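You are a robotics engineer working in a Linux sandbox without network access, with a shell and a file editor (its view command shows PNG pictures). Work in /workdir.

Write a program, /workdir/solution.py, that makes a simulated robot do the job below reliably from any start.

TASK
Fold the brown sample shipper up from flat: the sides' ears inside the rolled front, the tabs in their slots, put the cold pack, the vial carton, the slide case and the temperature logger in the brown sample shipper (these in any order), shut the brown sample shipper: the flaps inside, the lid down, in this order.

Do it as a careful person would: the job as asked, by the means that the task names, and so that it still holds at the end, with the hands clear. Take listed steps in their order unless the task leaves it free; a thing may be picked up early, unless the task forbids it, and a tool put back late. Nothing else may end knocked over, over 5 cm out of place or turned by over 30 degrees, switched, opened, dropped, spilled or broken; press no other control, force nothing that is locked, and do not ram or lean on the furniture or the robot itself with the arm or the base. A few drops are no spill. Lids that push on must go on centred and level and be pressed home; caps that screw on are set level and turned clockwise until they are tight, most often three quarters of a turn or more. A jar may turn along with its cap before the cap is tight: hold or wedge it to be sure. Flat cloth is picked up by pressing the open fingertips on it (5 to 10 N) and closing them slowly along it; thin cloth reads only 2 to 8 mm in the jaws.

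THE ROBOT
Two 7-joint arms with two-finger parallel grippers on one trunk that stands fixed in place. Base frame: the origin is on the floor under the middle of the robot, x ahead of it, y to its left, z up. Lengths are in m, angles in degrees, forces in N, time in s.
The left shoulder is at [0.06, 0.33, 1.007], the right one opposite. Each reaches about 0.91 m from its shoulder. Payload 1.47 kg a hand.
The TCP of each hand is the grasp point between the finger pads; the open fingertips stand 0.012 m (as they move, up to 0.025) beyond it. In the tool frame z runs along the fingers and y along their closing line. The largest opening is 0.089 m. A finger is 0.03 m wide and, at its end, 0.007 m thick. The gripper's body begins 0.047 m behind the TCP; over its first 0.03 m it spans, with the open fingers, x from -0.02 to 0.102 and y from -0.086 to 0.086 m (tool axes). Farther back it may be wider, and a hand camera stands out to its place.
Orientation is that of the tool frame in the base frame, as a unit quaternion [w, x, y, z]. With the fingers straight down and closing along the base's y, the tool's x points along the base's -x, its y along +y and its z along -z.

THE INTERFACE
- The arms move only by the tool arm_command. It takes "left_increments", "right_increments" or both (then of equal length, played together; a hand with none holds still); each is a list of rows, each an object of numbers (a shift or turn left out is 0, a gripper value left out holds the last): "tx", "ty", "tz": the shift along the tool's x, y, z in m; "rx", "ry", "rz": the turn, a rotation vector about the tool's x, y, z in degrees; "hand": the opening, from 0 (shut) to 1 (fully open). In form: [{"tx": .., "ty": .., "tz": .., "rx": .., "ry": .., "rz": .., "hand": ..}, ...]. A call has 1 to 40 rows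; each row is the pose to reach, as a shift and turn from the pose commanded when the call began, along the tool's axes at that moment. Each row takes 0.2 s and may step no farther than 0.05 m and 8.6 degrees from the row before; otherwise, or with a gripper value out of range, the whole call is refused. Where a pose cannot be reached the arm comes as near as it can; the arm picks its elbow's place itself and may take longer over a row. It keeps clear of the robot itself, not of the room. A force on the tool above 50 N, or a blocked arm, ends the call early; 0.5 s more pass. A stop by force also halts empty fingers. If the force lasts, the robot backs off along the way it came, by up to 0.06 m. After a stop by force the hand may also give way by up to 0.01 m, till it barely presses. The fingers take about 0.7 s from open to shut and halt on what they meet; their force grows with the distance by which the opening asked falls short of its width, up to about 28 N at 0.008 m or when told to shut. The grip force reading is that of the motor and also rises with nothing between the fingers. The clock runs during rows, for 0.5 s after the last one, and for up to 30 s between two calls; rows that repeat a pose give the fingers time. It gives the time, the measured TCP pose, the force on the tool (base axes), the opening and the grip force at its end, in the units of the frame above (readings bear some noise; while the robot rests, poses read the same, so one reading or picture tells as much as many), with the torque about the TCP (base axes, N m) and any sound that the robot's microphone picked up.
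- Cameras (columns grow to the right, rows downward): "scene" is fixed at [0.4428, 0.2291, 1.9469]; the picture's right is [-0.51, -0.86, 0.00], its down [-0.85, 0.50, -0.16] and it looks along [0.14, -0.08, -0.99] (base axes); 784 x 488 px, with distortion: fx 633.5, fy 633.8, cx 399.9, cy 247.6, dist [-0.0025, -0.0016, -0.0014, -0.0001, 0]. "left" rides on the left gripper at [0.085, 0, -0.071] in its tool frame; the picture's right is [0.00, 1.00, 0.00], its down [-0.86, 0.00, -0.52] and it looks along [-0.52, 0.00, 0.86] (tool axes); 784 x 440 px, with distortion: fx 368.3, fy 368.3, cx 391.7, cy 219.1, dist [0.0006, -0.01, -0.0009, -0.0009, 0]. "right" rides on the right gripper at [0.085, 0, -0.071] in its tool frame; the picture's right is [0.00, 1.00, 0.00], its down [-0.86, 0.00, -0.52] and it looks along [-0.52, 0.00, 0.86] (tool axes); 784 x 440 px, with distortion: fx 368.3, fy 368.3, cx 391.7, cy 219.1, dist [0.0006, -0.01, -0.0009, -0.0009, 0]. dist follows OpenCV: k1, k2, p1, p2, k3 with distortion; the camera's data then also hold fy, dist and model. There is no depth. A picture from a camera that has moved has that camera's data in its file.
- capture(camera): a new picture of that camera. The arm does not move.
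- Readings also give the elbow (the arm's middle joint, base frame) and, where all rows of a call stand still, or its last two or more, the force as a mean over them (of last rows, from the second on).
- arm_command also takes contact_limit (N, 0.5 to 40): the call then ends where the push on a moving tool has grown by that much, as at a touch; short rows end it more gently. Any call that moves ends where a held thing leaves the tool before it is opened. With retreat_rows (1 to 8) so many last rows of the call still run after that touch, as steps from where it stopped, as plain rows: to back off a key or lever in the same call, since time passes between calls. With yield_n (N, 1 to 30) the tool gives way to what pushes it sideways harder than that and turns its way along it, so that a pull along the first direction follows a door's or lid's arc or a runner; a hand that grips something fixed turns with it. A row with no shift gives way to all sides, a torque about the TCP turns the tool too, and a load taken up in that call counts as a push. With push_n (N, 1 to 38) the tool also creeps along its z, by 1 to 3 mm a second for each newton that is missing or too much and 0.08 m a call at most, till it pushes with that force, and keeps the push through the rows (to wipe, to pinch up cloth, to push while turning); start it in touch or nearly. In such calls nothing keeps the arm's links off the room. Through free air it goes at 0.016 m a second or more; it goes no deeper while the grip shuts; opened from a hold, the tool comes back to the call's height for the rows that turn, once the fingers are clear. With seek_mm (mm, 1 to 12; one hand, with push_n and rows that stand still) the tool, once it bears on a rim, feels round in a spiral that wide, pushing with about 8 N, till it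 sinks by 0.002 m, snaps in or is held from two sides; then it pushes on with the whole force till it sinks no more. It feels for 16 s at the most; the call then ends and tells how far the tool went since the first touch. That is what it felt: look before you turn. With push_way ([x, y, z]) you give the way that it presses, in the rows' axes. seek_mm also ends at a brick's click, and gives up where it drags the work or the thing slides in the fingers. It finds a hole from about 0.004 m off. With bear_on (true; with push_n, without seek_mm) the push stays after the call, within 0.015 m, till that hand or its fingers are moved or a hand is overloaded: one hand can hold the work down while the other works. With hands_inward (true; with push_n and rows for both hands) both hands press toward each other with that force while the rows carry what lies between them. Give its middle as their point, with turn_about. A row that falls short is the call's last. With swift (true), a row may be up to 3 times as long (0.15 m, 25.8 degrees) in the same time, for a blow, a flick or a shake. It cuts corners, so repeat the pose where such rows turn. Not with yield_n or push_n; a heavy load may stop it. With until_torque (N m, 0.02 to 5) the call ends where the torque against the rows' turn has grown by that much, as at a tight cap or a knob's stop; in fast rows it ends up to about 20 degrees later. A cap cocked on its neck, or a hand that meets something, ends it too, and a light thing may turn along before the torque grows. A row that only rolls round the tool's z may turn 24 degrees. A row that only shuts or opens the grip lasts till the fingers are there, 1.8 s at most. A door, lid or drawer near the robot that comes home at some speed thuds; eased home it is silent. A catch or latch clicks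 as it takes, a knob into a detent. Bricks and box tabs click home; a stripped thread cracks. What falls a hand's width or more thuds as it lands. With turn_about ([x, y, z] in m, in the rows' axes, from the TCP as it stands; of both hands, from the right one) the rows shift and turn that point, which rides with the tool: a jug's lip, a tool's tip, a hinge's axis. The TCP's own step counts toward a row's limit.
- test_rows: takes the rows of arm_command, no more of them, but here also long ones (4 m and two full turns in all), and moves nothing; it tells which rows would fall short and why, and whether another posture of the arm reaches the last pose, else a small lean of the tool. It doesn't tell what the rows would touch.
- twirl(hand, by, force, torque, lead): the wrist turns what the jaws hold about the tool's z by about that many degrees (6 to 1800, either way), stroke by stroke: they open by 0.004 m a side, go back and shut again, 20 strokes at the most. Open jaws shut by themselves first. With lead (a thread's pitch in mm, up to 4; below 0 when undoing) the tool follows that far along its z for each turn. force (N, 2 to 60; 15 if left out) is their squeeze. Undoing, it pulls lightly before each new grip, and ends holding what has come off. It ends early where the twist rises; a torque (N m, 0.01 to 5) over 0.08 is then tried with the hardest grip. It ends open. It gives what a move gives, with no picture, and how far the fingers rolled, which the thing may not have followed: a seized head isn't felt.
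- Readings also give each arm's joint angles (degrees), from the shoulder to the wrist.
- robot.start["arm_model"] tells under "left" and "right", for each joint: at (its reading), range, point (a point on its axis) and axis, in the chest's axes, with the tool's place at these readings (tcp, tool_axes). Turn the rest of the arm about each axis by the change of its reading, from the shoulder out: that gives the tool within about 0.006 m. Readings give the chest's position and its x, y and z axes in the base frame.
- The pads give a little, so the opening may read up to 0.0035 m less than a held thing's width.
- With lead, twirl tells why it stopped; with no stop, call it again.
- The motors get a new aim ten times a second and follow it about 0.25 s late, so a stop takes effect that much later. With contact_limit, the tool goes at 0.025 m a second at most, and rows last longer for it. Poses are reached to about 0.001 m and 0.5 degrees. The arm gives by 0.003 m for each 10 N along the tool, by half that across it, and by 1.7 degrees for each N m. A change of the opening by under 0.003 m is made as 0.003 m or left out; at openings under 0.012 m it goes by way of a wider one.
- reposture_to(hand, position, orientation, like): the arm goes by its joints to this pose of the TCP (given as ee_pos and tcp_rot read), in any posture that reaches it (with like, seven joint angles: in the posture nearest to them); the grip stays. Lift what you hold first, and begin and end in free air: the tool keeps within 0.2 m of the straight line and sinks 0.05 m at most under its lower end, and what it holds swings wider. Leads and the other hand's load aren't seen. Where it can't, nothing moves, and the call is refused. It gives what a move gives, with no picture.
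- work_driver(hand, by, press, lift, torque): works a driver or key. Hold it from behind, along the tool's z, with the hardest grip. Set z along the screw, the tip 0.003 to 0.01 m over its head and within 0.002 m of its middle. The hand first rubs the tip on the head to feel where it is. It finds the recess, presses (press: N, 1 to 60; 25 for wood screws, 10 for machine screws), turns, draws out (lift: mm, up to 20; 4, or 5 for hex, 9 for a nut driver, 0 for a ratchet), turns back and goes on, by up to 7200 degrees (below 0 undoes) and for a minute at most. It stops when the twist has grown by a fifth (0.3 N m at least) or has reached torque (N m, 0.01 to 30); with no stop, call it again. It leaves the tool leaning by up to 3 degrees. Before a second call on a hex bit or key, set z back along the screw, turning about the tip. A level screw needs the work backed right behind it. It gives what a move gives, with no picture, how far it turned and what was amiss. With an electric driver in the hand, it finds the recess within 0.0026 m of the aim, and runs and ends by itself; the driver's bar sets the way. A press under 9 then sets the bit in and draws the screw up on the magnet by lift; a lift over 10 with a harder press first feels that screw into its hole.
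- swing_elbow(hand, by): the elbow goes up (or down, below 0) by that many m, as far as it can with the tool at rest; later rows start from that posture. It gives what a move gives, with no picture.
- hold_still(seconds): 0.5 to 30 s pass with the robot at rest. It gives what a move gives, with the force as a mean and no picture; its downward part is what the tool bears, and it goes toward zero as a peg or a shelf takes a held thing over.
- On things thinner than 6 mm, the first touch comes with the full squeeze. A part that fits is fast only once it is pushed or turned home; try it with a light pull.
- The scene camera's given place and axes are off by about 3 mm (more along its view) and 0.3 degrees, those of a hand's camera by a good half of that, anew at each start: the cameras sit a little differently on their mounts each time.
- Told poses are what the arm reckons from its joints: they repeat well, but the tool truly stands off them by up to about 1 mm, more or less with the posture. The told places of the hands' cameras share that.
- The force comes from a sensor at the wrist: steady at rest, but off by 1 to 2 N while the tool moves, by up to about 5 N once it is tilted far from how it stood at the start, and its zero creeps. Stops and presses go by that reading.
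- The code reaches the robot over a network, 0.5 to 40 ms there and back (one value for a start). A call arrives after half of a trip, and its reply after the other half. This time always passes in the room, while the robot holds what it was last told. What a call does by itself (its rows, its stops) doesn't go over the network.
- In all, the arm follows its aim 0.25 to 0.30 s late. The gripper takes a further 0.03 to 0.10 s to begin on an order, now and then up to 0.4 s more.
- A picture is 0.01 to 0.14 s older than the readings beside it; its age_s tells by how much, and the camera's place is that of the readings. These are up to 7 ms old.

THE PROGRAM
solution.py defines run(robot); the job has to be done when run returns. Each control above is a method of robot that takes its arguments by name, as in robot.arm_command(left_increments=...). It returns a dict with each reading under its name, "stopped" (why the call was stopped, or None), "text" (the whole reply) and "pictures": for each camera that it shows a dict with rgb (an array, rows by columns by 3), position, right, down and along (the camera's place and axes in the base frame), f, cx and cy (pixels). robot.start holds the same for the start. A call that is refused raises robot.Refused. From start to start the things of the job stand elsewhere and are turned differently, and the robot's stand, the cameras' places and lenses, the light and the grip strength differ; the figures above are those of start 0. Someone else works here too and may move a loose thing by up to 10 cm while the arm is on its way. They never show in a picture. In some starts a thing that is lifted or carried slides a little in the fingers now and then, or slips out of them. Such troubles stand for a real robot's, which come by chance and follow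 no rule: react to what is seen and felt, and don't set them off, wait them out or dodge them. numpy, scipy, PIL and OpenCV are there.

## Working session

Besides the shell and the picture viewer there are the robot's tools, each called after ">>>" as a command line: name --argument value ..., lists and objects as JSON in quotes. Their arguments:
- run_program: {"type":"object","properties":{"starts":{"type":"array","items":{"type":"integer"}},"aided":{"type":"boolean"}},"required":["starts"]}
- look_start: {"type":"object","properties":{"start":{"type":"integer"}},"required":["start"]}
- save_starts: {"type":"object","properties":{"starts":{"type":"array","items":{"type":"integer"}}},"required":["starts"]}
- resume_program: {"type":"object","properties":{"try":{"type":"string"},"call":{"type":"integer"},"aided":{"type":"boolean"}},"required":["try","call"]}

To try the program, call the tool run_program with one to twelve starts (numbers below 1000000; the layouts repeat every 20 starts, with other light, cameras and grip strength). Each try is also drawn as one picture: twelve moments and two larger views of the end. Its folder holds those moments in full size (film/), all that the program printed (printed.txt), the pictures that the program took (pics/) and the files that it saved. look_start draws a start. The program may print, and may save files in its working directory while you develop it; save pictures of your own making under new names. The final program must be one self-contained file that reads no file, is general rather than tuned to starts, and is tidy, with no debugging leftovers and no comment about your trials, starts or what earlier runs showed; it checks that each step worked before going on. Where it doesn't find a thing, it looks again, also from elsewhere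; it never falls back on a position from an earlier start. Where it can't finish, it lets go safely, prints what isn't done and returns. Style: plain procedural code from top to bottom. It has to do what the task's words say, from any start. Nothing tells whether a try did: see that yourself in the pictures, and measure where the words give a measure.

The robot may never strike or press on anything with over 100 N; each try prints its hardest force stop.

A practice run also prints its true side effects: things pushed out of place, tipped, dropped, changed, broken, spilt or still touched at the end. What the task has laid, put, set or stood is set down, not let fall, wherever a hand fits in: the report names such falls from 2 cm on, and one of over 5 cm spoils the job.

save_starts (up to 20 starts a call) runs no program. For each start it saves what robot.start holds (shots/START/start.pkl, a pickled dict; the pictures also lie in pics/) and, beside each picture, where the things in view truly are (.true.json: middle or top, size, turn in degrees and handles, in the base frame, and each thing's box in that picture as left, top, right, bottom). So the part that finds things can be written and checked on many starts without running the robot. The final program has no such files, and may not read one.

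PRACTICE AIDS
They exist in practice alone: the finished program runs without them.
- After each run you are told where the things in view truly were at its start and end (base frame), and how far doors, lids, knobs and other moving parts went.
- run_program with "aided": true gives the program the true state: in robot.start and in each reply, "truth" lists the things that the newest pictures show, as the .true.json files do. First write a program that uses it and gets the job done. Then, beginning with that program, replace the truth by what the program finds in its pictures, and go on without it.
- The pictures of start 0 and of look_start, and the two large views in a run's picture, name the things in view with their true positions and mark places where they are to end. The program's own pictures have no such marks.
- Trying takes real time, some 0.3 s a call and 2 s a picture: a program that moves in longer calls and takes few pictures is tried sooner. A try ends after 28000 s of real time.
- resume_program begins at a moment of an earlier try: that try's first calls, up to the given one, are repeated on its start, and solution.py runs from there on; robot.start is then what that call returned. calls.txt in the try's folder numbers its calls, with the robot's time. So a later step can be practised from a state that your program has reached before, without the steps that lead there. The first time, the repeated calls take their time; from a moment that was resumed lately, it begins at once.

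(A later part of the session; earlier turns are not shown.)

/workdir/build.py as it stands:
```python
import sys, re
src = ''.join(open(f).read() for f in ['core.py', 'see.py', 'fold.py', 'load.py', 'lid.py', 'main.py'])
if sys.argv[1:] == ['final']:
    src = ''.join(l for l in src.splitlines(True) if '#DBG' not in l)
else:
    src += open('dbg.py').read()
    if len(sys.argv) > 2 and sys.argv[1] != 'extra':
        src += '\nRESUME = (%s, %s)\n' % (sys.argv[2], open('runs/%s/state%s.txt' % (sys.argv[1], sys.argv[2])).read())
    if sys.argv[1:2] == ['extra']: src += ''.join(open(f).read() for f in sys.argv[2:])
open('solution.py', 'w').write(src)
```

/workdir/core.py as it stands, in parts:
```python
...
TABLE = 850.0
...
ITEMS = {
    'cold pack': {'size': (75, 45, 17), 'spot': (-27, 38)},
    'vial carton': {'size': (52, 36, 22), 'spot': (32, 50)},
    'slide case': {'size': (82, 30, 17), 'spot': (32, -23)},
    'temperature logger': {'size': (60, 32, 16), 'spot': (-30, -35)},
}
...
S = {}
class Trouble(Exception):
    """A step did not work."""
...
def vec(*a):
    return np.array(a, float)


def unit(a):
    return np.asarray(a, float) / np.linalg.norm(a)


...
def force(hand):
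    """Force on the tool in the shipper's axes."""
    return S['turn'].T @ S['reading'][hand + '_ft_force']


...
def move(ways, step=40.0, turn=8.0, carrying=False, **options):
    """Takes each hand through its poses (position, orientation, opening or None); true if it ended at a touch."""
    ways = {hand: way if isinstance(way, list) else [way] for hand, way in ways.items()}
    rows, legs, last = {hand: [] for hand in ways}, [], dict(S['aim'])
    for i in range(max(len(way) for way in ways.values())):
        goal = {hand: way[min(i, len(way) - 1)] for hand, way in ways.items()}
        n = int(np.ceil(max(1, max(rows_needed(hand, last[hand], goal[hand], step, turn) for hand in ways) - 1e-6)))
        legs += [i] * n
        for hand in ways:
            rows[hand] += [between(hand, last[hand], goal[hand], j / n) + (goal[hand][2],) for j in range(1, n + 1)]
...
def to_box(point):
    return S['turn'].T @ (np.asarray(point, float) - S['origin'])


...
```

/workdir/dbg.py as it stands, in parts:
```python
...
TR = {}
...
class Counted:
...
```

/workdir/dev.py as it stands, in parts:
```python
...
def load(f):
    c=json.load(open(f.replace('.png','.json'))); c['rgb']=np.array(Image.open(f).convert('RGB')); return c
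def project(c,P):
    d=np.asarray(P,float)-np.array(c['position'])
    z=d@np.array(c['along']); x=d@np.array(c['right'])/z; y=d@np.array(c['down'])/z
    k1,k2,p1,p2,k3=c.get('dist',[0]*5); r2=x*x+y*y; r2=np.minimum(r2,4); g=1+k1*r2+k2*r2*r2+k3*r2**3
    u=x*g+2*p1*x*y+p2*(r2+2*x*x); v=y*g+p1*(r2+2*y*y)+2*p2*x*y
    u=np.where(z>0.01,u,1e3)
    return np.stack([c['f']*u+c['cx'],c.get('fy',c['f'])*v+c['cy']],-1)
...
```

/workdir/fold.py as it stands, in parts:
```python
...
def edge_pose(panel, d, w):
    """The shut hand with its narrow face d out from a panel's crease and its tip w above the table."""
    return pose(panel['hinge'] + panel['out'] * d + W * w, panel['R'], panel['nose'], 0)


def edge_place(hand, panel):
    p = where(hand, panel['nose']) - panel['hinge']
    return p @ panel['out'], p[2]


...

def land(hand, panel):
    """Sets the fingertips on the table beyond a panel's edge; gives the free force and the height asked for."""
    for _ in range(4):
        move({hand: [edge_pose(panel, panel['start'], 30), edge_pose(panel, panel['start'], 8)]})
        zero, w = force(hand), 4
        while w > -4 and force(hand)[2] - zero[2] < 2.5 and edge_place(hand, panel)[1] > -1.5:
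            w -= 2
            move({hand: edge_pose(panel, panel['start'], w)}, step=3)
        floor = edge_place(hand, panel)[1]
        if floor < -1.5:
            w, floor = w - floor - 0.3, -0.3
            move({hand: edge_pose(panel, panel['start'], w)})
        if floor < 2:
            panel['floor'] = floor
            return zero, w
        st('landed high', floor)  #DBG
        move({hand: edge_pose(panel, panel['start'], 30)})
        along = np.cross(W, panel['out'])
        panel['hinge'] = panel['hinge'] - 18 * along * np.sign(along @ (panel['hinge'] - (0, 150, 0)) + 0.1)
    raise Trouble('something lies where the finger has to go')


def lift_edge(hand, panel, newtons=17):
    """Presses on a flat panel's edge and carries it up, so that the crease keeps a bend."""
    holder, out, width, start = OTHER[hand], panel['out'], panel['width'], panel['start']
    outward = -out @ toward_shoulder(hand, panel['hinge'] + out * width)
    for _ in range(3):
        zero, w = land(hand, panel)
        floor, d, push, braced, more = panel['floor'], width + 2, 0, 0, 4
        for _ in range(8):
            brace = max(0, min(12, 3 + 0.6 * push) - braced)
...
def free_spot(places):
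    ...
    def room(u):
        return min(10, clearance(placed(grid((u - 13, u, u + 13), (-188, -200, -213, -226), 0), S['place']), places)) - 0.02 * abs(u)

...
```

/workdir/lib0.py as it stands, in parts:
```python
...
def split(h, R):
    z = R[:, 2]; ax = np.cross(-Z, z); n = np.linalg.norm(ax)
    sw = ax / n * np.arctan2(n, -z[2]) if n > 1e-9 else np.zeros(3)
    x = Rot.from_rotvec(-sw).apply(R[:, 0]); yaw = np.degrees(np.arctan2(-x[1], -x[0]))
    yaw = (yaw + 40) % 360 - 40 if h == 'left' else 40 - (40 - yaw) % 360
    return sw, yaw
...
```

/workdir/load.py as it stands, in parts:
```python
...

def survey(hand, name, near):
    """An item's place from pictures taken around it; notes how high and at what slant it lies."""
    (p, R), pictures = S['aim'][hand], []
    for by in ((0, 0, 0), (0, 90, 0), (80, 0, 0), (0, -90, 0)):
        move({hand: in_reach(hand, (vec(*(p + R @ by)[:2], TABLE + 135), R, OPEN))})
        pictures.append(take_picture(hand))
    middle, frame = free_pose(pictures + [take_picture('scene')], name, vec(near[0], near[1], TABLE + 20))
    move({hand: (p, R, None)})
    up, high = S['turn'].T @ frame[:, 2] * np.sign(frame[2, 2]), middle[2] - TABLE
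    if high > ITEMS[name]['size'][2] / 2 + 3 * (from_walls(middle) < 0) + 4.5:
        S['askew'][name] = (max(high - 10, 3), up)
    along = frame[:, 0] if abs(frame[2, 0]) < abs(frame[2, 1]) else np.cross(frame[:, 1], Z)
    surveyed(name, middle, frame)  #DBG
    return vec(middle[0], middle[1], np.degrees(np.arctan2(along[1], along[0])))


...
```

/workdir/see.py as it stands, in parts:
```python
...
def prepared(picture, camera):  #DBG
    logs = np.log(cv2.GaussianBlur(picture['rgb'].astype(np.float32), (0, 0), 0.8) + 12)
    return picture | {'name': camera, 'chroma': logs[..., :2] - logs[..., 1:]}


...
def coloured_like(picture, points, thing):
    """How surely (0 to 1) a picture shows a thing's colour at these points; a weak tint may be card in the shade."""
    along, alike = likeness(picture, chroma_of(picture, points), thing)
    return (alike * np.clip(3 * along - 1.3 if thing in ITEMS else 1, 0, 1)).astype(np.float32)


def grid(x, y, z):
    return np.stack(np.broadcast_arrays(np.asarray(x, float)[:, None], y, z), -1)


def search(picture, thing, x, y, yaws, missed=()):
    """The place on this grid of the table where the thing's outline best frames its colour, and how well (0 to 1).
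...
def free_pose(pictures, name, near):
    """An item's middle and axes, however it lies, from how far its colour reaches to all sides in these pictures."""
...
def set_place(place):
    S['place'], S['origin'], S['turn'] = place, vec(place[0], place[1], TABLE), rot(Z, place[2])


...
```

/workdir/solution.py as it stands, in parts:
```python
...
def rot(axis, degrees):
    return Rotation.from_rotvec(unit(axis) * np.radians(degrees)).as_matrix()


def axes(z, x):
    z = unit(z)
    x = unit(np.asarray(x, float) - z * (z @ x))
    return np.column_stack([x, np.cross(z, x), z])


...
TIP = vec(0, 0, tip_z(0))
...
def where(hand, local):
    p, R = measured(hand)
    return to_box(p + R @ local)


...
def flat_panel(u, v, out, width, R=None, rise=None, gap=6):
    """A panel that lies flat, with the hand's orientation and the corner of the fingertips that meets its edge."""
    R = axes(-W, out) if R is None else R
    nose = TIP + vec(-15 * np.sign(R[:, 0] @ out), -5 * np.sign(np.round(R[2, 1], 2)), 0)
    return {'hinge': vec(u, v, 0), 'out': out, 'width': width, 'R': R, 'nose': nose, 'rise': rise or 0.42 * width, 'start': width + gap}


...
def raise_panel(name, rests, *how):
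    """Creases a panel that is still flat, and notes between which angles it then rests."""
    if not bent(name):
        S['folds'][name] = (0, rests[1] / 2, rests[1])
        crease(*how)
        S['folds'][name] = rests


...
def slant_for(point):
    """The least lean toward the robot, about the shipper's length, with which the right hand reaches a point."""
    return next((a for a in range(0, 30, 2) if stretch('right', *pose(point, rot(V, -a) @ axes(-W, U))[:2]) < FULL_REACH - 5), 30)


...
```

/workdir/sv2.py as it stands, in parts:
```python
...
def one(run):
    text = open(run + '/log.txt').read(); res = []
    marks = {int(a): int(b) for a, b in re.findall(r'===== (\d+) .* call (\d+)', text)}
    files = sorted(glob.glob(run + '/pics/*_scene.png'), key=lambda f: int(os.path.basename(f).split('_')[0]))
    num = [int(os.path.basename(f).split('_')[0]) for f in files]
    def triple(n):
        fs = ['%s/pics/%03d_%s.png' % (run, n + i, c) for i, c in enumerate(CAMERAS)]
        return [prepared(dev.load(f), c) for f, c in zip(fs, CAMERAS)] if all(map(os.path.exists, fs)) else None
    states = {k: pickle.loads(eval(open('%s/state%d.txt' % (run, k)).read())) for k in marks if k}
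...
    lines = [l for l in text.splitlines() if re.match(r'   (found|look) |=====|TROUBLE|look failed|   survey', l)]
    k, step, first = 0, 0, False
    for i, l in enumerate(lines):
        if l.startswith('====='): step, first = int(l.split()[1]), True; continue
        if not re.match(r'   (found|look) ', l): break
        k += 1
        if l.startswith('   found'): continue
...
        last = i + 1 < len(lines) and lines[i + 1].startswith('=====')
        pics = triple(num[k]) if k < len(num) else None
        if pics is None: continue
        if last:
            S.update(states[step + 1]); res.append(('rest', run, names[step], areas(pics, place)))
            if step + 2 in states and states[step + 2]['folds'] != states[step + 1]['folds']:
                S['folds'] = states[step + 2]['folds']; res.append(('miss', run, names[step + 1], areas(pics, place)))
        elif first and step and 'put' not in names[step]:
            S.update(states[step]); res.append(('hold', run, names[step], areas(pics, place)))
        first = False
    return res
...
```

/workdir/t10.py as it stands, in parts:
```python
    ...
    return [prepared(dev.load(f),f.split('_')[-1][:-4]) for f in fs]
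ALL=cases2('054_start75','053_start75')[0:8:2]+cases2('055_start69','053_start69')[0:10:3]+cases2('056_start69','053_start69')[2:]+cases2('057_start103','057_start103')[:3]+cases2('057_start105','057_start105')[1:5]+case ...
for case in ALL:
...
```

View /workdir/v/h439.png

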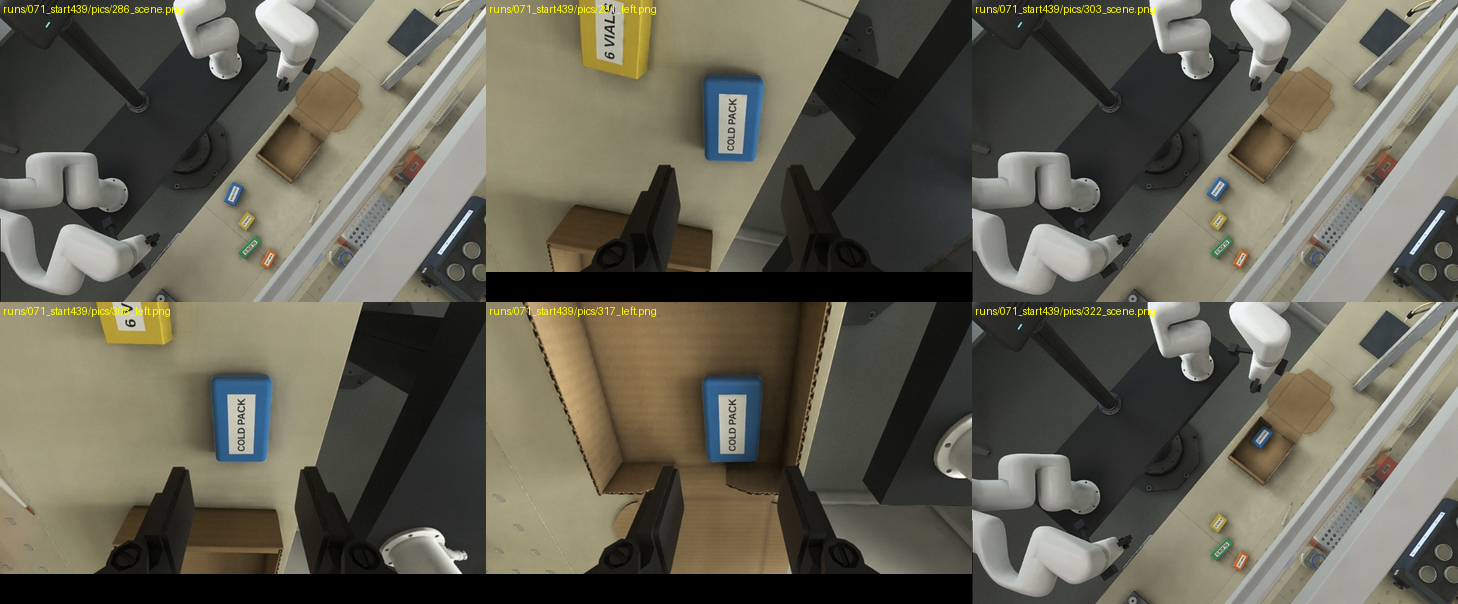

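```bash
cd /workdir && grep -H -E "fell to|^final" runs/0[4-7]*/log.txt | awk '{print}' | sed 's/runs\///; s/\/log.txt//' | cut -c1-100 | grep -v -E "\] 0 |\] 1 " | head -60; echo; grep -H "survey" runs/0[4-7]*/log.txt | sed 's/runs\///; s/\/log.txt//' | grep -E "true tilt (8[0-9]|9[0-9]|1[0-9][0-9])" | cut -c1-150 | head -30; cat sv2.py
```

```text
054_start75:   fell to [-31.9 -43.8  11. ] tilt 0
054_start75:   fell to [-27.6 -56.   44. ] tilt 26
054_start75:   fell to [ -29.4 -127.4    8. ] tilt 0
054_start75:   fell to [ -25.2 -176.8    8. ] tilt 180
054_start75:   fell to [ -24.4 -166.4    8. ] tilt 0
054_start75:   fell to [ -29.5 -107.5   37. ] tilt 60
054_start75:   fell to [ -28.2 -107.5   37. ] tilt 61
054_start75:   fell to [-26.5  36.4  11. ] tilt 0
054_start75:   fell to [  32.6 -110.4   26. ] tilt 90
055_start69:   fell to [ -30.6 -124.9   37. ] tilt 90
056_start69:   fell to [-29.  -72.5  40. ] tilt 61
056_start69:   fell to [-30.9 -52.1  11. ] tilt 0
056_start69:   fell to [ 31.9 -60.   30. ] tilt 48
056_start69:   fell to [ 31.7 -23.7  11. ] tilt 0
057_start101:   fell to [  31.2 -111.7   26. ] tilt 90
057_start101:   fell to [-25.8 -59.4  43. ] tilt 27
057_start101:final vial carton [31.8 48.7 14. ] 180 90.0
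057_start103:   fell to [-28.2 -65.1  32. ] tilt 54
057_start104:   fell to [ 32.1 -73.5  42. ] tilt 59
057_start104:   fell to [ -21.8 -174.8    8. ] tilt 180
057_start104:final cold pack [-27.4  37.8  11. ] 180 -71.0
057_start105:   fell to [-26.2 -52.7  33. ] tilt 37
057_start105:   fell to [-30.5 -58.4  30. ] tilt 45
058_start100:   fell to [-27.6 -67.5  33. ] tilt 58
058_start100:   fell to [-28.4 -47.5  40. ] tilt 21
058_start100:   fell to [ 32.6 -63.3  37. ] tilt 43
058_start100:   fell to [ 32.8 -58.1  43. ] tilt 30
058_start103:   fell to [-30.  -66.8  33. ] tilt 57
058_start104:   fell to [ 30.7 -74.1  42. ] tilt 59
058_start104:   fell to [ -29.2 -170.4    8. ] tilt 180
058_start104:final cold pack [-27.   37.8  11. ] 180 -70.0
058_start105:   fell to [-27.1 -46.   11. ] tilt 0
058_start105:   fell to [-29.8 -59.   30. ] tilt 45
058_start105:   fell to [ 31.9 -73.9  42. ] tilt 57
058_start106:   fell to [  28.2 -130.    26. ] tilt 90
058_start106:final vial carton [31.5 49.6 14. ] 180 81.0
058_start120:   fell to [-30.9 -26.4  11. ] tilt 180
058_start120:   fell to [ -26.6 -126.1   31. ] tilt 40
058_start120:   fell to [  31.3 -142.3    8. ] tilt 0
058_start120:final temperature logger [-29.8 -35.8  11. ] 180 91.0

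054_start75:   survey cold pack [ -27.1 -172.8    4.4] up [-0.05, 0.2, 0.98] tilt 12 true tilt 180 err [-1.2  4.5 -3.6] ([100, 100, 100, 100, 127], 5)
054_start75:   survey vial carton [ 368.2 -513.8  101.4] up [0.47, 0.39, 0.79] tilt 38 true tilt 90 err [ 223.1 -474.9   75.4] ([267, 267, 267, 267, 2
054_start75:   survey vial carton [ 361.7 -507.7   76.2] up [0.54, 0.45, 0.71] tilt 44 true tilt 90 err [ 218.4 -467.4   50.2] ([254, 254, 254, 254, 2
055_start69:   survey cold pack [ -26.4 -127.9   31.5] up [-0.07, -0.98, 0.16] tilt 81 true tilt 90 err [ 3.9 -3.7 -5.5] ([108, 108, 108, 108, 108], 5
055_start69:   survey cold pack [ -31.3 -117.5   31.5] up [-0.02, 1.0, 0.1] tilt 85 true tilt 90 err [-0.   7.1 -5.5] ([100, 100, 100, 100, 100], 5) c
055_start69:   survey cold pack [ -33.9 -138.8   31.8] up [-0.04, -0.96, 0.29] tilt 73 true tilt 90 err [ -4.3 -11.5  -5.2] ([93, 93, 93, 93, 93], 4) 
055_start69:   survey cold pack [ -31.7 -119.2   31.7] up [-0.01, 1.0, 0.1] tilt 84 true tilt 90 err [-0.4  7.8 -5.3] ([100, 100, 100, 100, 100], 5) c
055_start69:   survey cold pack [ -28.8 -134.    32.8] up [-0.04, -0.97, 0.23] tilt 77 true tilt 90 err [ 1.2 -7.2 -4.2] ([117, 117, 117, 117, 117], 5
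055_start69:   survey cold pack [ -32.1 -119.5   31.9] up [-0.03, 0.99, 0.1] tilt 84 true tilt 90 err [-0.8  7.5 -5.1] ([101, 101, 101, 101, 101], 5) 
055_start69:   survey cold pack [ -33.3 -138.4   32. ] up [-0.04, -0.96, 0.27] tilt 74 true tilt 90 err [ -3.7 -10.6  -5. ] ([94, 94, 94, 94, 94], 4) 
055_start69:   survey cold pack [ -31.1 -120.2   31.6] up [-0.03, 0.99, 0.1] tilt 84 true tilt 90 err [ 0.1  7.3 -5.4] ([100, 100, 100, 100, 100], 5) 
055_start69:   survey cold pack [ -27.8 -133.5   33.1] up [-0.03, -0.98, 0.21] tilt 78 true tilt 90 err [ 2.2 -6.3 -3.9] ([115, 115, 115, 115, 115], 5
055_start69:   survey cold pack [  -0.5 -145.9    9.4] up [-0.0, -0.29, 0.96] tilt 17 true tilt 180 err [ 1.7 -3.1  1.4] ([100, 100, 100, 100, 100], 5
055_start69:   survey cold pack [   0.  -146.5    6.9] up [-0.07, -0.28, 0.96] tilt 17 true tilt 180 err [ 2.2 -3.8 -1.1] ([93, 93, 93, 93, 93], 5) ca
055_start69:   survey cold pack [  -0.9 -146.     9.1] up [-0.0, -0.29, 0.96] tilt 17 true tilt 180 err [ 1.2 -3.3  1.1] ([102, 102, 102, 102, 102], 5
055_start69:   survey cold pack [  -0.3 -146.2    7.9] up [-0.06, -0.29, 0.96] tilt 17 true tilt 180 err [ 1.7 -3.6 -0.1] ([96, 96, 96, 96, 96], 5) ca
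055_start69:   survey cold pack [   2.8 -145.9    8.6] up [-0.02, -0.29, 0.96] tilt 17 true tilt 180 err [ 1.7 -3.5  0.6] ([101, 101, 101, 101, 101], 
055_start69:   survey cold pack [   3.  -145.7    8. ] up [-0.05, -0.29, 0.96] tilt 17 true tilt 180 err [ 1.9 -3.4 -0. ] ([94, 94, 94, 94, 94], 5) ca
055_start69:   survey cold pack [   1.6 -147.9    9.1] up [-0.0, -0.3, 0.96] tilt 17 true tilt 180 err [ 1.5 -3.3  1.1] ([100, 100, 100, 100, 100], 5)
055_start69:   survey cold pack [   1.9 -147.8    8.3] up [-0.07, -0.29, 0.95] tilt 18 true tilt 180 err [ 1.8 -3.2  0.3] ([93, 93, 93, 93, 93], 5) ca
055_start69:   survey cold pack [   1.2 -146.1    8.6] up [-0.02, -0.29, 0.96] tilt 17 true tilt 180 err [ 1.5 -3.5  0.6] ([102, 102, 102, 102, 102], 
055_start69:   survey cold pack [   1.4 -145.9    7.9] up [-0.06, -0.29, 0.96] tilt 17 true tilt 180 err [ 1.7 -3.3 -0.1] ([96, 96, 96, 96, 96], 5) ca
055_start69:   survey cold pack [   1.9 -145.5    9. ] up [-0.01, -0.29, 0.96] tilt 17 true tilt 180 err [ 2.  -2.8  1. ] ([100, 100, 100, 100, 127], 
055_start69:   survey cold pack [   2.4 -145.5    7.6] up [-0.06, -0.28, 0.96] tilt 17 true tilt 180 err [ 2.5 -2.9 -0.4] ([95, 95, 95, 95, 95], 5) ca
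055_start69:   survey cold pack [   1.6 -146.3    8.5] up [-0.01, -0.29, 0.96] tilt 17 true tilt 180 err [ 1.9 -3.6  0.5] ([101, 101, 101, 101, 101], 
055_start69:   survey cold pack [   1.8 -146.2    7.7] up [-0.07, -0.29, 0.95] tilt 17 true tilt 180 err [ 2.1 -3.5 -0.3] ([93, 93, 93, 93, 93], 5) ca
055_start69:   survey cold pack [   1.3 -145.3    7.6] up [-0.05, -0.27, 0.96] tilt 16 true tilt 180 err [ 1.3 -2.7 -0.4] ([101, 101, 101, 101, 101], 
055_start69:   survey cold pack [   1.4 -145.2    8.3] up [-0.07, -0.29, 0.95] tilt 17 true tilt 180 err [ 1.5 -2.6  0.3] ([96, 96, 96, 96, 96], 5) ca
055_start69:   survey cold pack [   1.4 -145.8    9. ] up [-0.01, -0.29, 0.96] tilt 17 true tilt 180 err [ 1.3 -3.4  1. ] ([103, 103, 103, 103, 103], 
055_start69:   survey cold pack [   1.7 -145.9    8. ] up [-0.06, -0.28, 0.96] tilt 17 true tilt 180 err [ 1.6 -3.4 -0. ] ([96, 96, 96, 96, 96], 5) ca
import sys, pickle, dev, glob, re, os
from multiprocessing import Pool
exec(''.join(open(f).read() for f in ['core.py', 'see.py', 'fold.py', 'load.py', 'lid.py']))
RULES = [(0.5, 0.8, 2.5), (0.7, 0.8, 2.5), (0.7, 0.5, 2.5), (0.7, 0.4, 2.0), (0.8, 0.4, 2.0), (0.6, 0.4, 2.0)]
def areas(pictures, place):
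    out = []
    points = placed(grid(np.arange(-170, 170, 2), np.arange(-230, 390, 2), 0), place)
    for picture in pictures:
        local = in_camera(picture, points); tint = TINT['shipper']
        ch = np.nan_to_num(chroma_at(picture, rays(local)) - S['table'][picture['name']], nan=0)
        along, across = ch @ tint / (tint @ tint), ch @ (tint[1], -tint[0]) / (tint @ tint)
        free = (along > 0.5) & (local[..., 2] > 80)
        free[free] = ~covered(rays(local[free]), silhouette(picture, 'shipper', place, 0)[2], 3 / local[free][:, 2:])
        out.append([4 * int(cv2.morphologyEx((free & (along > a) & (np.abs(across) < b * along) & (along < c)).astype(np.uint8), cv2.MORPH_OPEN, np.ones((3, 3))).sum()) for a, b, c in RULES])
    return np.max(out, 0)
def one(run):
    text = open(run + '/log.txt').read(); res = []
    marks = {int(a): int(b) for a, b in re.findall(r'===== (\d+) .* call (\d+)', text)}
    files = sorted(glob.glob(run + '/pics/*_scene.png'), key=lambda f: int(os.path.basename(f).split('_')[0]))
    num = [int(os.path.basename(f).split('_')[0]) for f in files]
    def triple(n):
        fs = ['%s/pics/%03d_%s.png' % (run, n + i, c) for i, c in enumerate(CAMERAS)]
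        return [prepared(dev.load(f), c) for f, c in zip(fs, CAMERAS)] if all(map(os.path.exists, fs)) else None
    states = {k: pickle.loads(eval(open('%s/state%d.txt' % (run, k)).read())) for k in marks if k}
    names = dict((int(a), b) for a, b in re.findall(r'===== (\d+) (.*) [\d.]+ call', text))
    lines = [l for l in text.splitlines() if re.match(r'   (found|look) |=====|TROUBLE|look failed|   survey', l)]
    k, step, first = 0, 0, False
    for i, l in enumerate(lines):
        if l.startswith('====='): step, first = int(l.split()[1]), True; continue
        if not re.match(r'   (found|look) ', l): break
        k += 1
        if l.startswith('   found'): continue
        place = vec(*map(float, re.search(r'\[(.*?)\]', l).group(1).split()))
        last = i + 1 < len(lines) and lines[i + 1].startswith('=====')
        pics = triple(num[k]) if k < len(num) else None
        if pics is None: continue
        if last:
            S.update(states[step + 1]); res.append(('rest', run, names[step], areas(pics, place)))
            if step + 2 in states and states[step + 2]['folds'] != states[step + 1]['folds']:
                S['folds'] = states[step + 2]['folds']; res.append(('miss', run, names[step + 1], areas(pics, place)))
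        elif first and step and 'put' not in names[step]:
            S.update(states[step]); res.append(('hold', run, names[step], areas(pics, place)))
        first = False
    return res
def safe(run):
    try: return one(run)
    except Exception as e: print(run, repr(e)); return []
if __name__ == '__main__':
    runs = [r for r in sorted(glob.glob('runs/0[56]*_start*')) if r[5:8] >= '050' and os.path.exists(r + '/state1.txt')]
    with Pool(4) as p: res = sum(p.map(safe, runs), [])
    pickle.dump(res, open('stray.pkl', 'wb'))
    print(RULES, len(runs))
    for kind in ('rest', 'hold'):
        A = np.array([r[3] for r in res if r[0] == kind]); print(kind, len(A)); print(np.percentile(A, [50, 90, 99, 100], axis=0).round())
        for r in sorted((r for r in res if r[0] == kind), key=lambda r: -r[3][3])[:4]: print('   ', r[1:])
    for name in sorted({r[2] for r in res if r[0] == 'miss'}):
        A = np.array([r[3] for r in res if r[0] == 'miss' and r[2] == name]); print('miss', name, len(A)); print(np.percentile(A, [0, 50], axis=0).round())
```

```bash
cd /workdir && cp fold.py bak/fold_071.py && cp load.py bak/load_071.py && python3 - <<'E'
s = open('fold.py').read()
old = s[s.index('def land(hand, panel):'):s.index('def lift_edge(')]
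new = '''def land(hand, panel):
    """Feels down to the table beyond a panel's edge; gives the free force and the height asked for."""
    for _ in range(4):
        move({hand: edge_pose(panel, panel['start'], 30)})
        for w in (19, 13, 8, 2, 0, -2, -4):
            if w > 0:
                zero = force(hand)
            move({hand: edge_pose(panel, panel['start'], w)}, step=6 if w > 2 else 3)
            if force(hand)[2] - zero[2] > (4 if w > 2 else 2.5) or edge_place(hand, panel)[1] < -1.5:
                break
            st('down', w, round(edge_place(hand, panel)[1], 1))  #DBG
        floor = edge_place(hand, panel)[1]
        if floor < -1.5:
            w, floor = w - floor - 0.3, -0.3
            move({hand: edge_pose(panel, panel['start'], w)})
        if floor < 2:
            panel['floor'] = floor
            return zero, w
        st('landed high', floor)  #DBG
        move({hand: edge_pose(panel, panel['start'], floor + 30)})
        if floor > 10 and panel['out'] @ V < 0:
            raise Trouble('an item lies where the finger has to go')
        along = np.cross(W, panel['out'])
        panel['hinge'] = panel['hinge'] - 18 * along * np.sign(along @ (panel['hinge'] - (0, 150, 0)) + 0.1)
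    raise Trouble('something lies where the finger has to go')


'''
s = s.replace(old, new)
s = s.replace("grid((u - 13, u, u + 13), (-188, -200, -213, -226), 0)", "grid((u - 13, u, u + 13), np.linspace(-150, -226, 7), 0)")
open('fold.py', 'w').write(s)
s = open('load.py').read()
s = s.replace('''def survey(hand, name, near):''', '''def label_side(pictures, name, middle, frame):
    """Whether an item's label lies along its third axis (1) or against it (-1); its other faces are of plain colour."""
    (length, width, height), votes = ITEMS[name]['size'], 0
    for picture, side in product(pictures, (1, -1)):
        facing = side * frame[:, 2] @ unit(np.array(picture['position']) * 1000 - middle)
        face = middle + grid(np.linspace(-0.3, 0.3, 9) * length, np.linspace(-0.15, 0.15, 5) * width, side * height / 2) @ frame.T
        votes += side * max(0, facing - 0.1) * (0.6 - coloured_like(picture, face, name).mean())
        log('      facing', side, round(facing, 2), round(coloured_like(picture, face, name).mean(), 2)) if facing > 0.1 else 0  #DBG
    return 1 if votes > 0 else -1


def survey(hand, name, near):''')
s = s.replace('''    up, high = S['turn'].T @ frame[:, 2] * np.sign(frame[2, 2]), middle[2] - TABLE
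''', '''    side = np.sign(frame[2, 2]) if abs(frame[2, 2]) > 0.3 else label_side(pictures, name, middle, frame)
    up, high = S['turn'].T @ frame[:, 2] * side, middle[2] - TABLE
''')
open('load.py', 'w').write(s)
E
cat > lb.py <<'E'
import sys, glob, re, os, pickle, dev
exec(''.join(open(f).read() for f in ['core.py', 'see.py', 'fold.py', 'load.py', 'lid.py']))
np.set_printoptions(precision=2, suppress=True)
log = print
tiles = []
for run, staterun, names in (('071_start429', '072_start429', None), ('057_start101',) * 2 + (None,), ('058_start106',) * 2 + (None,), ('055_start69', '053_start69', None), ('058_start100',) * 2 + (None,), ('056_start69', '053_start69', None)):
    S.update(pickle.loads(eval(open('runs/%s/state3.txt' % staterun).read()))); set_place(S['place']); S['missed'] = {}
    fs = {int(os.path.basename(f).split('_')[0]): f for f in glob.glob('runs/%s/pics/*.png' % run)}
    done = 0
    for n in sorted(fs):
        if 'scene' in fs[n] and all(n - k in fs and 'scene' not in fs[n - k] for k in (1, 3, 5, 7)) and n - 2 not in fs and done < 4:
            pics = [prepared(dev.load(fs[n - k]), fs[n - k].split('_')[-1][:-4]) for k in (7, 5, 3, 1, 0)]
            p = pics[0]; c = np.array(p['position']) * 1000; a = np.array(p['along']); c = c + a * (TABLE + 20 - c[2]) / a[2]
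            around = np.arange(-70, 70, 1.5)
            name = max(ITEMS, key=lambda name: (coloured_like(p, grid(c[0] + around, c[1] + around, TABLE + 20), name) * np.exp(-(around[:, None] ** 2 + around ** 2) / 2000)).sum())
            near = search(p, name, c[0] + around, c[1] + around, range(0, 180, 6))[0]
            try: middle, frame = free_pose(pics, name, vec(near[0], near[1], TABLE + 20))
            except Trouble as t: print(run, n, t); continue
            print(run, n, name, to_box(middle), frame[:, 2])
            if abs(frame[2, 2]) > 0.55: continue
            done += 1
            side = label_side(pics[:4], name, middle, frame)
            row = []
            for p in pics[:4]:
                im = p['rgb'][..., ::-1].copy()
                a, b = dev.project(p, np.array([middle, middle + side * 45 * frame[:, 2]]) / 1000).round().astype(int)
                cv2.arrowedLine(im, tuple(map(int, a)), tuple(map(int, b)), (0, 0, 255), 1)
                row.append(cv2.warpAffine(im, np.array([[0.8, 0, 90 - 0.8 * a[0]], [0, 0.8, 90 - 0.8 * a[1]]], float), (180, 180)))
            cv2.putText(row[0], '%s %d' % (run[-3:], n), (2, 12), 0, 0.45, (0, 0, 255), 1)
            tiles.append(np.hstack(row))
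if len(tiles) % 2: tiles.append(np.zeros_like(tiles[0]))
cv2.imwrite('v/lb.png', np.vstack([np.hstack(tiles[i:i + 2]) for i in range(0, len(tiles), 2)]))
E
time python3 lb.py 2>&1 | tail -90
```

```text
071_start429 367 vial carton [ -24.04 -228.64   18.21] [ 0.96  0.29 -0.01]
      facing -1 0.38 1.0
      facing 1 0.37 0.17
071_start429 382 vial carton [ -21.74 -231.59   19.92] [ 0.96  0.29 -0.02]
      facing 1 0.4 0.0
      facing 1 0.37 0.0
      facing 1 0.65 0.0
      facing 1 0.35 0.0
071_start429 410 vial carton [   3.77 -148.98   19.65] [-0.1  -0.99  0.03]
      facing -1 0.39 0.0
      facing 1 0.41 1.0
071_start429 422 vial carton [   1.14 -152.91   20.45] [-0.09 -0.99  0.06]
      facing 1 0.59 1.0
      facing 1 0.53 1.0
      facing 1 0.78 1.0
      facing 1 0.53 1.0
057_start101 349 vial carton [ 34.19 -97.22  26.2 ] [-0.   -1.    0.01]
      facing 1 0.46 0.11
      facing 1 0.42 0.11
      facing 1 0.7 0.08
      facing 1 0.4 0.11
057_start101 361 vial carton [  35.21 -106.46   30.85] [-0.   -0.87  0.5 ]
      facing -1 0.35 0.0
057_start101 390 vial carton [   3.52 -125.42   11.41] [ 0.   -0.03  1.  ]
057_start101 408 vial carton [29.33 62.25 15.26] [-0.03 -0.01  1.  ]
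057_start101 446 slide case [30.56 -9.03 13.33] [-0.01  0.06  1.  ]
057_start101 458 cold pack [-24.78 -48.14  44.52] [-0.01  0.43  0.9 ]
058_start106 360 vial carton [  31.35 -126.41   26.32] [0.15 0.99 0.02]
      facing 1 0.33 1.0
      facing 1 0.56 1.0
      facing 1 0.49 1.0
058_start106 372 vial carton [  31.19 -127.06   27.46] [0.15 0.99 0.06]
      facing 1 0.62 1.0
      facing 1 0.5 1.0
      facing 1 0.75 0.78
      facing 1 0.56 1.0
058_start106 399 vial carton [   2.78 -149.12   11.77] [-0.01 -0.04  1.  ]
058_start106 417 what lies under the hand is not the vial carton
058_start106 438 vial carton [30.44 53.65 16.28] [-0.03  0.03  1.  ]
058_start106 456 vial carton [30.2  53.63 16.17] [-0.02  0.02  1.  ]
055_start69 311 cold pack [ -25.35 -119.72   37.7 ] [ 0.1   1.   -0.02]
      facing 1 0.35 0.28
      facing 1 0.64 0.73
      facing 1 0.45 0.41
055_start69 323 cold pack [ -29.78 -119.3    37.8 ] [ 0.1   0.99 -0.  ]
      facing -1 0.64 0.0
      facing -1 0.56 0.0
      facing -1 0.81 0.0
      facing -1 0.59 0.0
055_start69 349 cold pack [ -29.2  -124.91   37.86] [-0.09 -0.99  0.08]
      facing -1 0.58 0.76
      facing -1 0.33 0.25
      facing -1 0.66 0.78
      facing -1 0.72 0.75
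055_start69 361 cold pack [ -32.36 -120.37   38.01] [ 0.1  1.  -0. ]
      facing -1 0.66 0.0
      facing -1 0.57 0.0
      facing -1 0.82 0.0
      facing -1 0.63 0.0
058_start100 330 temperature logger [-47.93 -88.57  31.1 ] [-0.05  0.85  0.52]
      facing 1 0.14 0.0
      facing 1 0.41 0.0
      facing -1 0.14 0.12
058_start100 342 temperature logger [-47.97 -90.47  30.64] [-0.02  0.86  0.5 ]
      facing 1 0.91 0.0
      facing 1 0.82 0.0
      facing 1 0.99 0.0
      facing 1 0.83 0.0
058_start100 407 cold pack [-48.89 -69.22  39.79] [-0.01  0.36  0.93]
058_start100 419 cold pack [-48.58 -70.94  40.75] [0.   0.33 0.94]
058_start100 482 slide case [ 12.25 -82.78  36.08] [-0.04  0.69  0.72]
058_start100 494 slide case [ 11.82 -83.3   36.71] [0.02 0.69 0.72]
058_start100 571 vial carton [ 11.05 -77.51  42.39] [0.01 0.52 0.86]
058_start100 583 vial carton [ 11.8  -78.73  41.24] [-0.    0.57  0.82]
056_start69 324 cold pack [-25.65 -68.41  40.4 ] [0.06 0.88 0.47]
      facing 1 0.92 0.0
      facing 1 0.83 0.0
      facing 1 0.98 0.0
      facing 1 0.81 0.0
056_start69 427 vial carton [ 33.97 -53.63  32.19] [0.07 0.77 0.64]
056_start69 439 vial carton [ 36.15 -54.99  31.28] [0.03 0.79 0.61]
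056_start69 451 vial carton [ 36.25 -54.59  30.85] [0.03 0.77 0.64]
056_start69 463 vial carton [ 36.38 -54.97  31.57] [0.04 0.79 0.61]
real	0m17.411s
user	0m18.009s
sys	0m0.220s
```

View /workdir/v/lb.png

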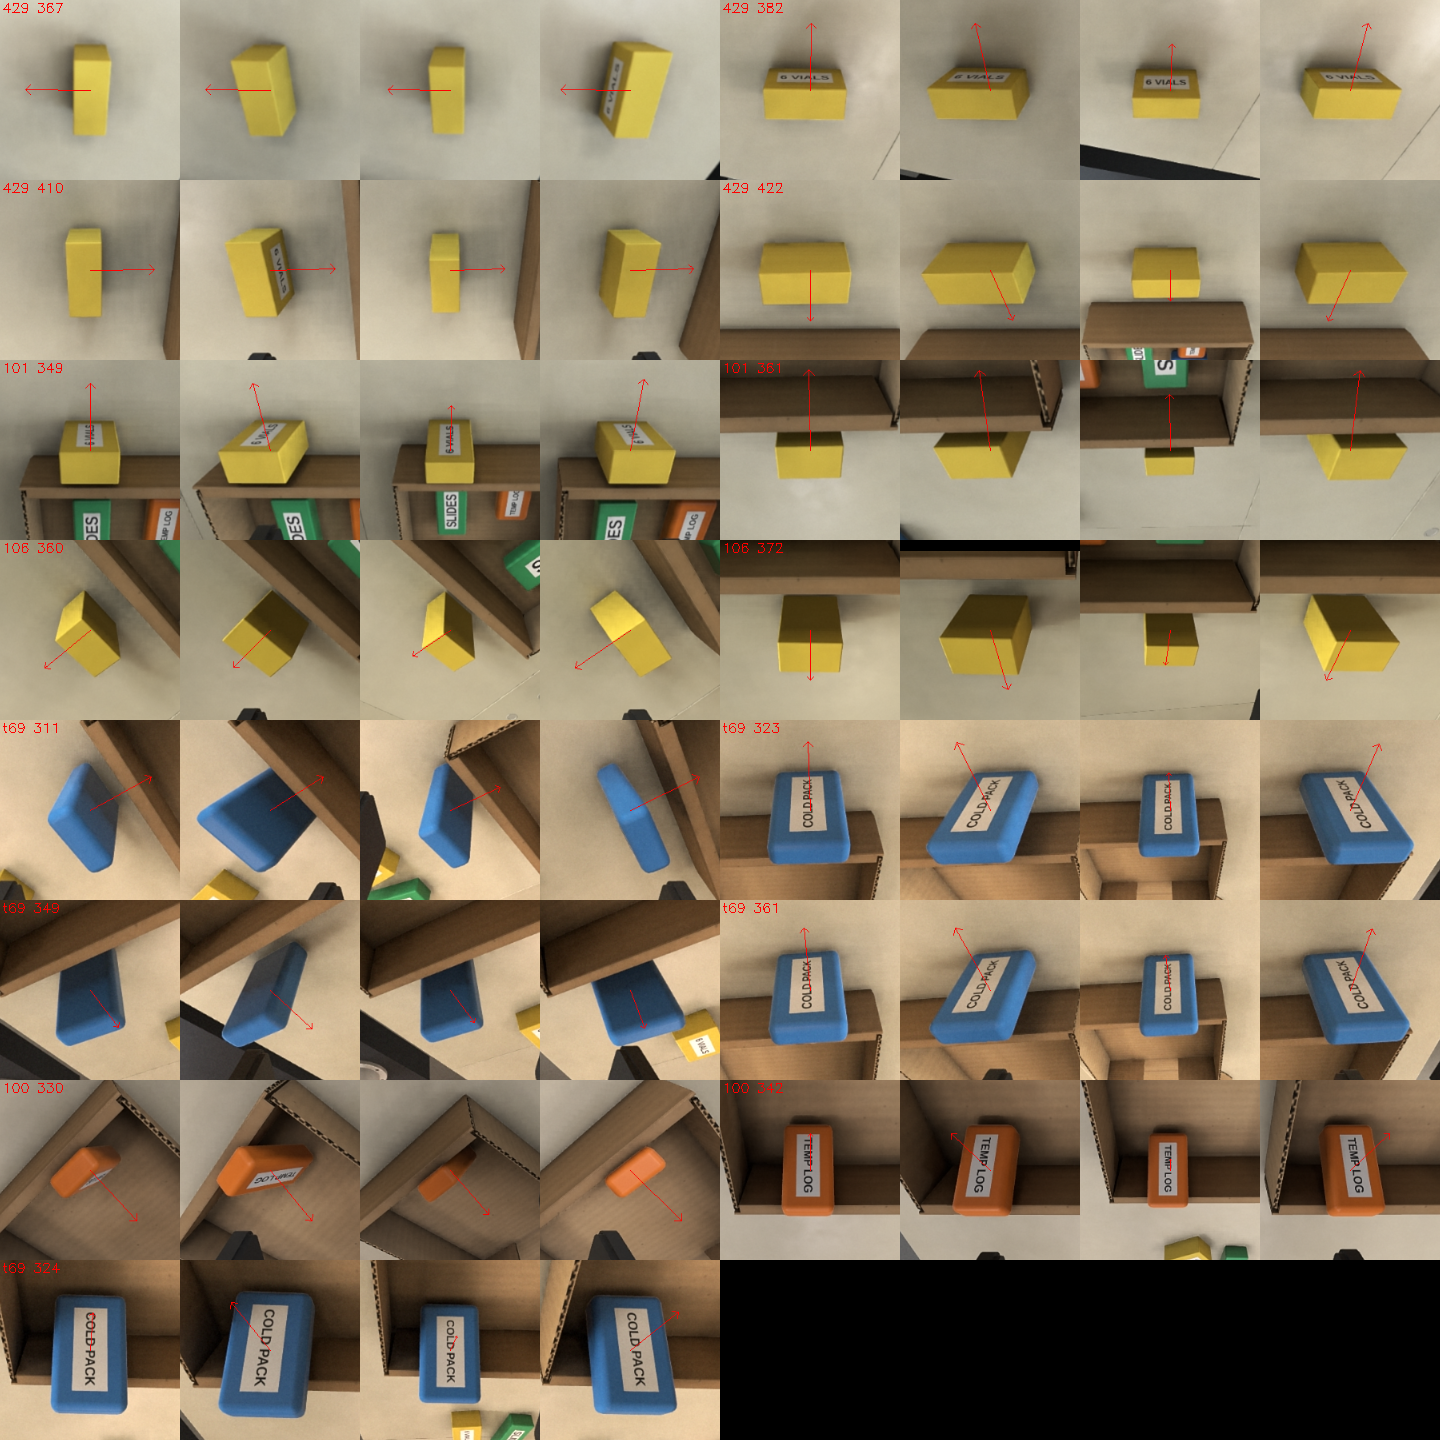

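```bash
cd /workdir && python3 - <<'E'
s = open('load.py').read()
old = s[s.index('def label_side('):s.index('def survey(')]
new = '''def label_side(pictures, name, middle, frame):
    """Whether an item's label lies along its third axis (1) or against it (-1); it shows between a face's coloured margins."""
    (length, width, height), votes = ITEMS[name]['size'], 0
    for picture, side in product(pictures, (1, -1)):
        face = grid(np.linspace(-0.3, 0.3, 9) * length, vec(-0.37, 0, 0.37) * width, side * height / 2)
        left, between_them, right = coloured_like(picture, middle + face @ frame.T, name).T
        facing = side * frame[:, 2] @ unit(np.array(picture['position']) * 1000 - middle)
        votes += side * max(0, facing - 0.1) * (left * right) @ (0.5 - between_them)
    log('      label votes', round(votes, 2))  #DBG
    return 1 if votes > 0 else -1


'''
s = s.replace(old, new)
open('load.py', 'w').write(s)
E
python3 lb.py 2>&1 | grep -B1 votes | grep -v '^--' | paste - - | cut -c1-130
cat > x7.py <<'E'

_note = note
def note(r):
    _note(r)
    if 'turn' not in S: return
    old = S.setdefault('itemshown', {})
    for name in ITEMS:
        t = TR.get(name)
        if t:
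            c = np.r_[np.array(t['centre']) * 1000, t['yaw'], t['tilt']]
            if name not in old or np.abs(c - old[name]).max() > 1.5:
                old[name] = c
                log('   ITEM', name, to_box(c[:3]), c[3:], 'call', S['robot'].calls)
_mark = mark
def mark(number, what):
    _mark(number, what)
    if number == 4: raise SystemExit
def begin(robot):
    S['robot'] = Counted(robot); note(robot.start)
    S.update(pickle.loads(STATE)); S['robot'].calls = 138; set_place(vec(518.3, 76.7, -7))
    S['folds'] |= {'near front ear': (80, 105), 'far front ear': (80, 105), 'roof': (0, 12), 'front': (0, 6)}
    return 3
_curl = curl_front
def curl_front():
    if S.get('again'): return _curl()
    S['again'] = True
    u = round(where('right', TIP)[0]); log('u', u)
    R = rot(V, -slant_for((u, -100, 65))) @ axes(-W, -V)
    inner = flat_panel(u, -143.3, -V, 44.7 if 20 < abs(u) < 62 else 42.2, R, rise=29)
    raise_panel('inner', (50, 85), 'right', inner, 135, 1)
    raise SystemExit
E
python3 build.py extra x7.py && echo "STATE = $(cat runs/072_start429/state3.txt)" >> solution.py
```

```text
071_start429 367 vial carton [ -24.04 -228.64   18.21] [ 0.96  0.29 -0.01]	      label votes 1.27
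071_start429 382 vial carton [ -21.74 -231.59   19.92] [ 0.96  0.29 -0.02]	      label votes 5.59
071_start429 410 vial carton [   3.77 -148.98   19.65] [-0.1  -0.99  0.03]	      label votes -2.69
071_start429 422 vial carton [   1.14 -152.91   20.45] [-0.09 -0.99  0.06]	      label votes -9.17
057_start101 349 vial carton [ 34.19 -97.22  26.2 ] [-0.   -1.    0.01]	      label votes 5.72
057_start101 361 vial carton [  35.21 -106.46   30.85] [-0.   -0.87  0.5 ]	      label votes 0.0
058_start106 360 vial carton [  31.35 -126.41   26.32] [0.15 0.99 0.02]	      label votes -4.89
058_start106 372 vial carton [  31.19 -127.06   27.46] [0.15 0.99 0.06]	      label votes -8.48
055_start69 311 cold pack [ -25.35 -119.72   37.7 ] [ 0.1   1.   -0.02]	      label votes -1.56
055_start69 323 cold pack [ -29.78 -119.3    37.8 ] [ 0.1   0.99 -0.  ]	      label votes -9.87
055_start69 349 cold pack [ -29.2  -124.91   37.86] [-0.09 -0.99  0.08]	      label votes 4.62
055_start69 361 cold pack [ -32.36 -120.37   38.01] [ 0.1  1.  -0. ]	      label votes -10.25
058_start100 330 temperature logger [-47.93 -88.57  31.1 ] [-0.05  0.85  0.52]	      label votes 0.14
058_start100 342 temperature logger [-47.97 -90.47  30.64] [-0.02  0.86  0.5 ]	      label votes 14.15
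056_start69 324 cold pack [-25.65 -68.41  40.4 ] [0.06 0.88 0.47]	      label votes 14.15
```

>>> resume_program --try "071_start429" --call 138 --aided true

```text
start 429: the program ran to its end; ended at 394 s after 118 calls; force stops 1, the hardest at 50 N; side effects: none; picture: runs/075_start429/film.png
truly, at the start (base frame, m): brown sample shipper middle [0.517, 0.077, 0.851], turned -4.0 degrees; cold pack middle [0.42, -0.233, 0.858], turned -79.0 degrees; brown sample shipper inside top [0.517, 0.079, 0.853], turned -4.0 degrees; vial carton middle [0.508, -0.18, 0.861], turned -87.0 degrees; slide case middle [0.57, -0.206, 0.858], turned -102.0 degrees; temperature logger middle [0.661, -0.187, 0.858], turned -73.0 degrees; brown sample shipper left side middle [0.418, 0.084, 0.851], turned to 0.0 degrees (shut 90.0, open 0.0); brown sample shipper left front ear middle [0.41, -0.033, 0.851], turned to -0.0 degrees (shut 90.0, open 0.0); brown sample shipper left back ear middle [0.426, 0.197, 0.851], turned to 0.0 degrees (shut 90.0, open 0.0); brown sample shipper front wall middle [0.509, -0.037, 0.851], turned to -0.0 degrees (shut 90.0, open 0.0); brown sample shipper wall top middle [0.507, -0.063, 0.851], turned to 0.0 degrees (shut 90.0, open 0.0); brown sample shipper back wall middle [0.524, 0.191, 0.851], turned to -0.0 degrees (shut 90.0, open 0.0); brown sample shipper inner wall middle [0.505, -0.088, 0.851], turned to 0.0 degrees (shut 90.0, open 0.0); brown sample shipper right side middle [0.616, 0.07, 0.851], turned to 0.0 degrees (shut 90.0, open 0.0); brown sample shipper left lid wing middle [0.443, 0.309, 0.851], turned to 0.0 degrees (shut 90.0, open 0.0); brown sample shipper right front ear middle [0.608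, -0.046, 0.851], turned to -0.0 degrees (shut 90.0, open 0.0)
truly, at the end (base frame, m): brown sample shipper middle [0.519, 0.084, 0.851], turned -7.0 degrees; cold pack middle [0.42, -0.233, 0.858], turned -79.0 degrees; brown sample shipper inside top [0.519, 0.085, 0.853], turned -7.0 degrees; vial carton middle [0.461, -0.143, 0.861], turned -83.0 degrees; slide case middle [0.57, -0.206, 0.858], turned -102.0 degrees; temperature logger middle [0.661, -0.187, 0.858], turned -73.0 degrees; brown sample shipper left lid wing middle [0.455, 0.319, 0.852], turned to 0.0 degrees (shut 90.0, open 0.0); brown sample shipper left back ear middle [0.47, 0.177, 0.88], turned to 91.7 degrees (shut 90.0, open 0.0); brown sample shipper lid middle [0.544, 0.305, 0.852], turned to -0.2 degrees (shut 90.0, open 0.0); thumb nut middle [0.451, -0.553, 0.876], turned -90.0 degrees; brown sample shipper left side middle [0.436, 0.093, 0.873], turned to 73.0 degrees (shut 90.0, open 0.0); brown sample shipper lid flap middle [0.556, 0.409, 0.852], turned to 0.0 degrees (shut 90.0, open 0.0); brown sample shipper back wall middle [0.531, 0.197, 0.852], turned to 0.2 degrees (shut 90.0, open 0.0); purple vial middle [0.451, -0.595, 0.876], turned -90.0 degrees; thumb nut middle [0.535, -0.553, 0.876], turned -90.0 degrees; brown sample shipper right back ear middle [0.588, 0.164, 0.881], turned to 92.2 degrees (shut 90.0, open 0.0)
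truly, parts that move: brown sample shipper left side turns from 90 (shut) to 0 (open) degrees: 0 at the start, 0 to 73 on the way, 73 at the end; brown sample shipper left front ear turns from 90 (shut) to 0 (open) degrees: -0 at the start, -0 to 92.4 on the way, 92.2 at the end; brown sample shipper left back ear turns from 90 (shut) to 0 (open) degrees: 0 at the start, 0 to 91.8 on the way, 91.7 at the end; brown sample shipper front wall turns from 90 (shut) to 0 (open) degrees: -0 at the start, -0.1 to 85.5 on the way, 46.1 at the end; brown sample shipper wall top turns from 90 (shut) to 0 (open) degrees: 0 at the start, 0 to 14.8 on the way, 1.5 at the end; brown sample shipper back wall turns from 90 (shut) to 0 (open) degrees: -0 at the start, -0 to 0.3 on the way, 0.2 at the end; brown sample shipper inner wall turns from 90 (shut) to 0 (open) degrees: 0 at the start, 0 to 125.8 on the way, 67.4 at the end; brown sample shipper right side turns from 90 (shut) to 0 (open) degrees: 0 at the start, 0 to 70.9 on the way, 70.8 at the end
Trouble: an item lies where the finger has to go.
Trouble: stopped in row 2 (left hand): the force on the tool passed its limit at 50 N (the readings are from after the stop); the commanded pose is now the measured one.
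```

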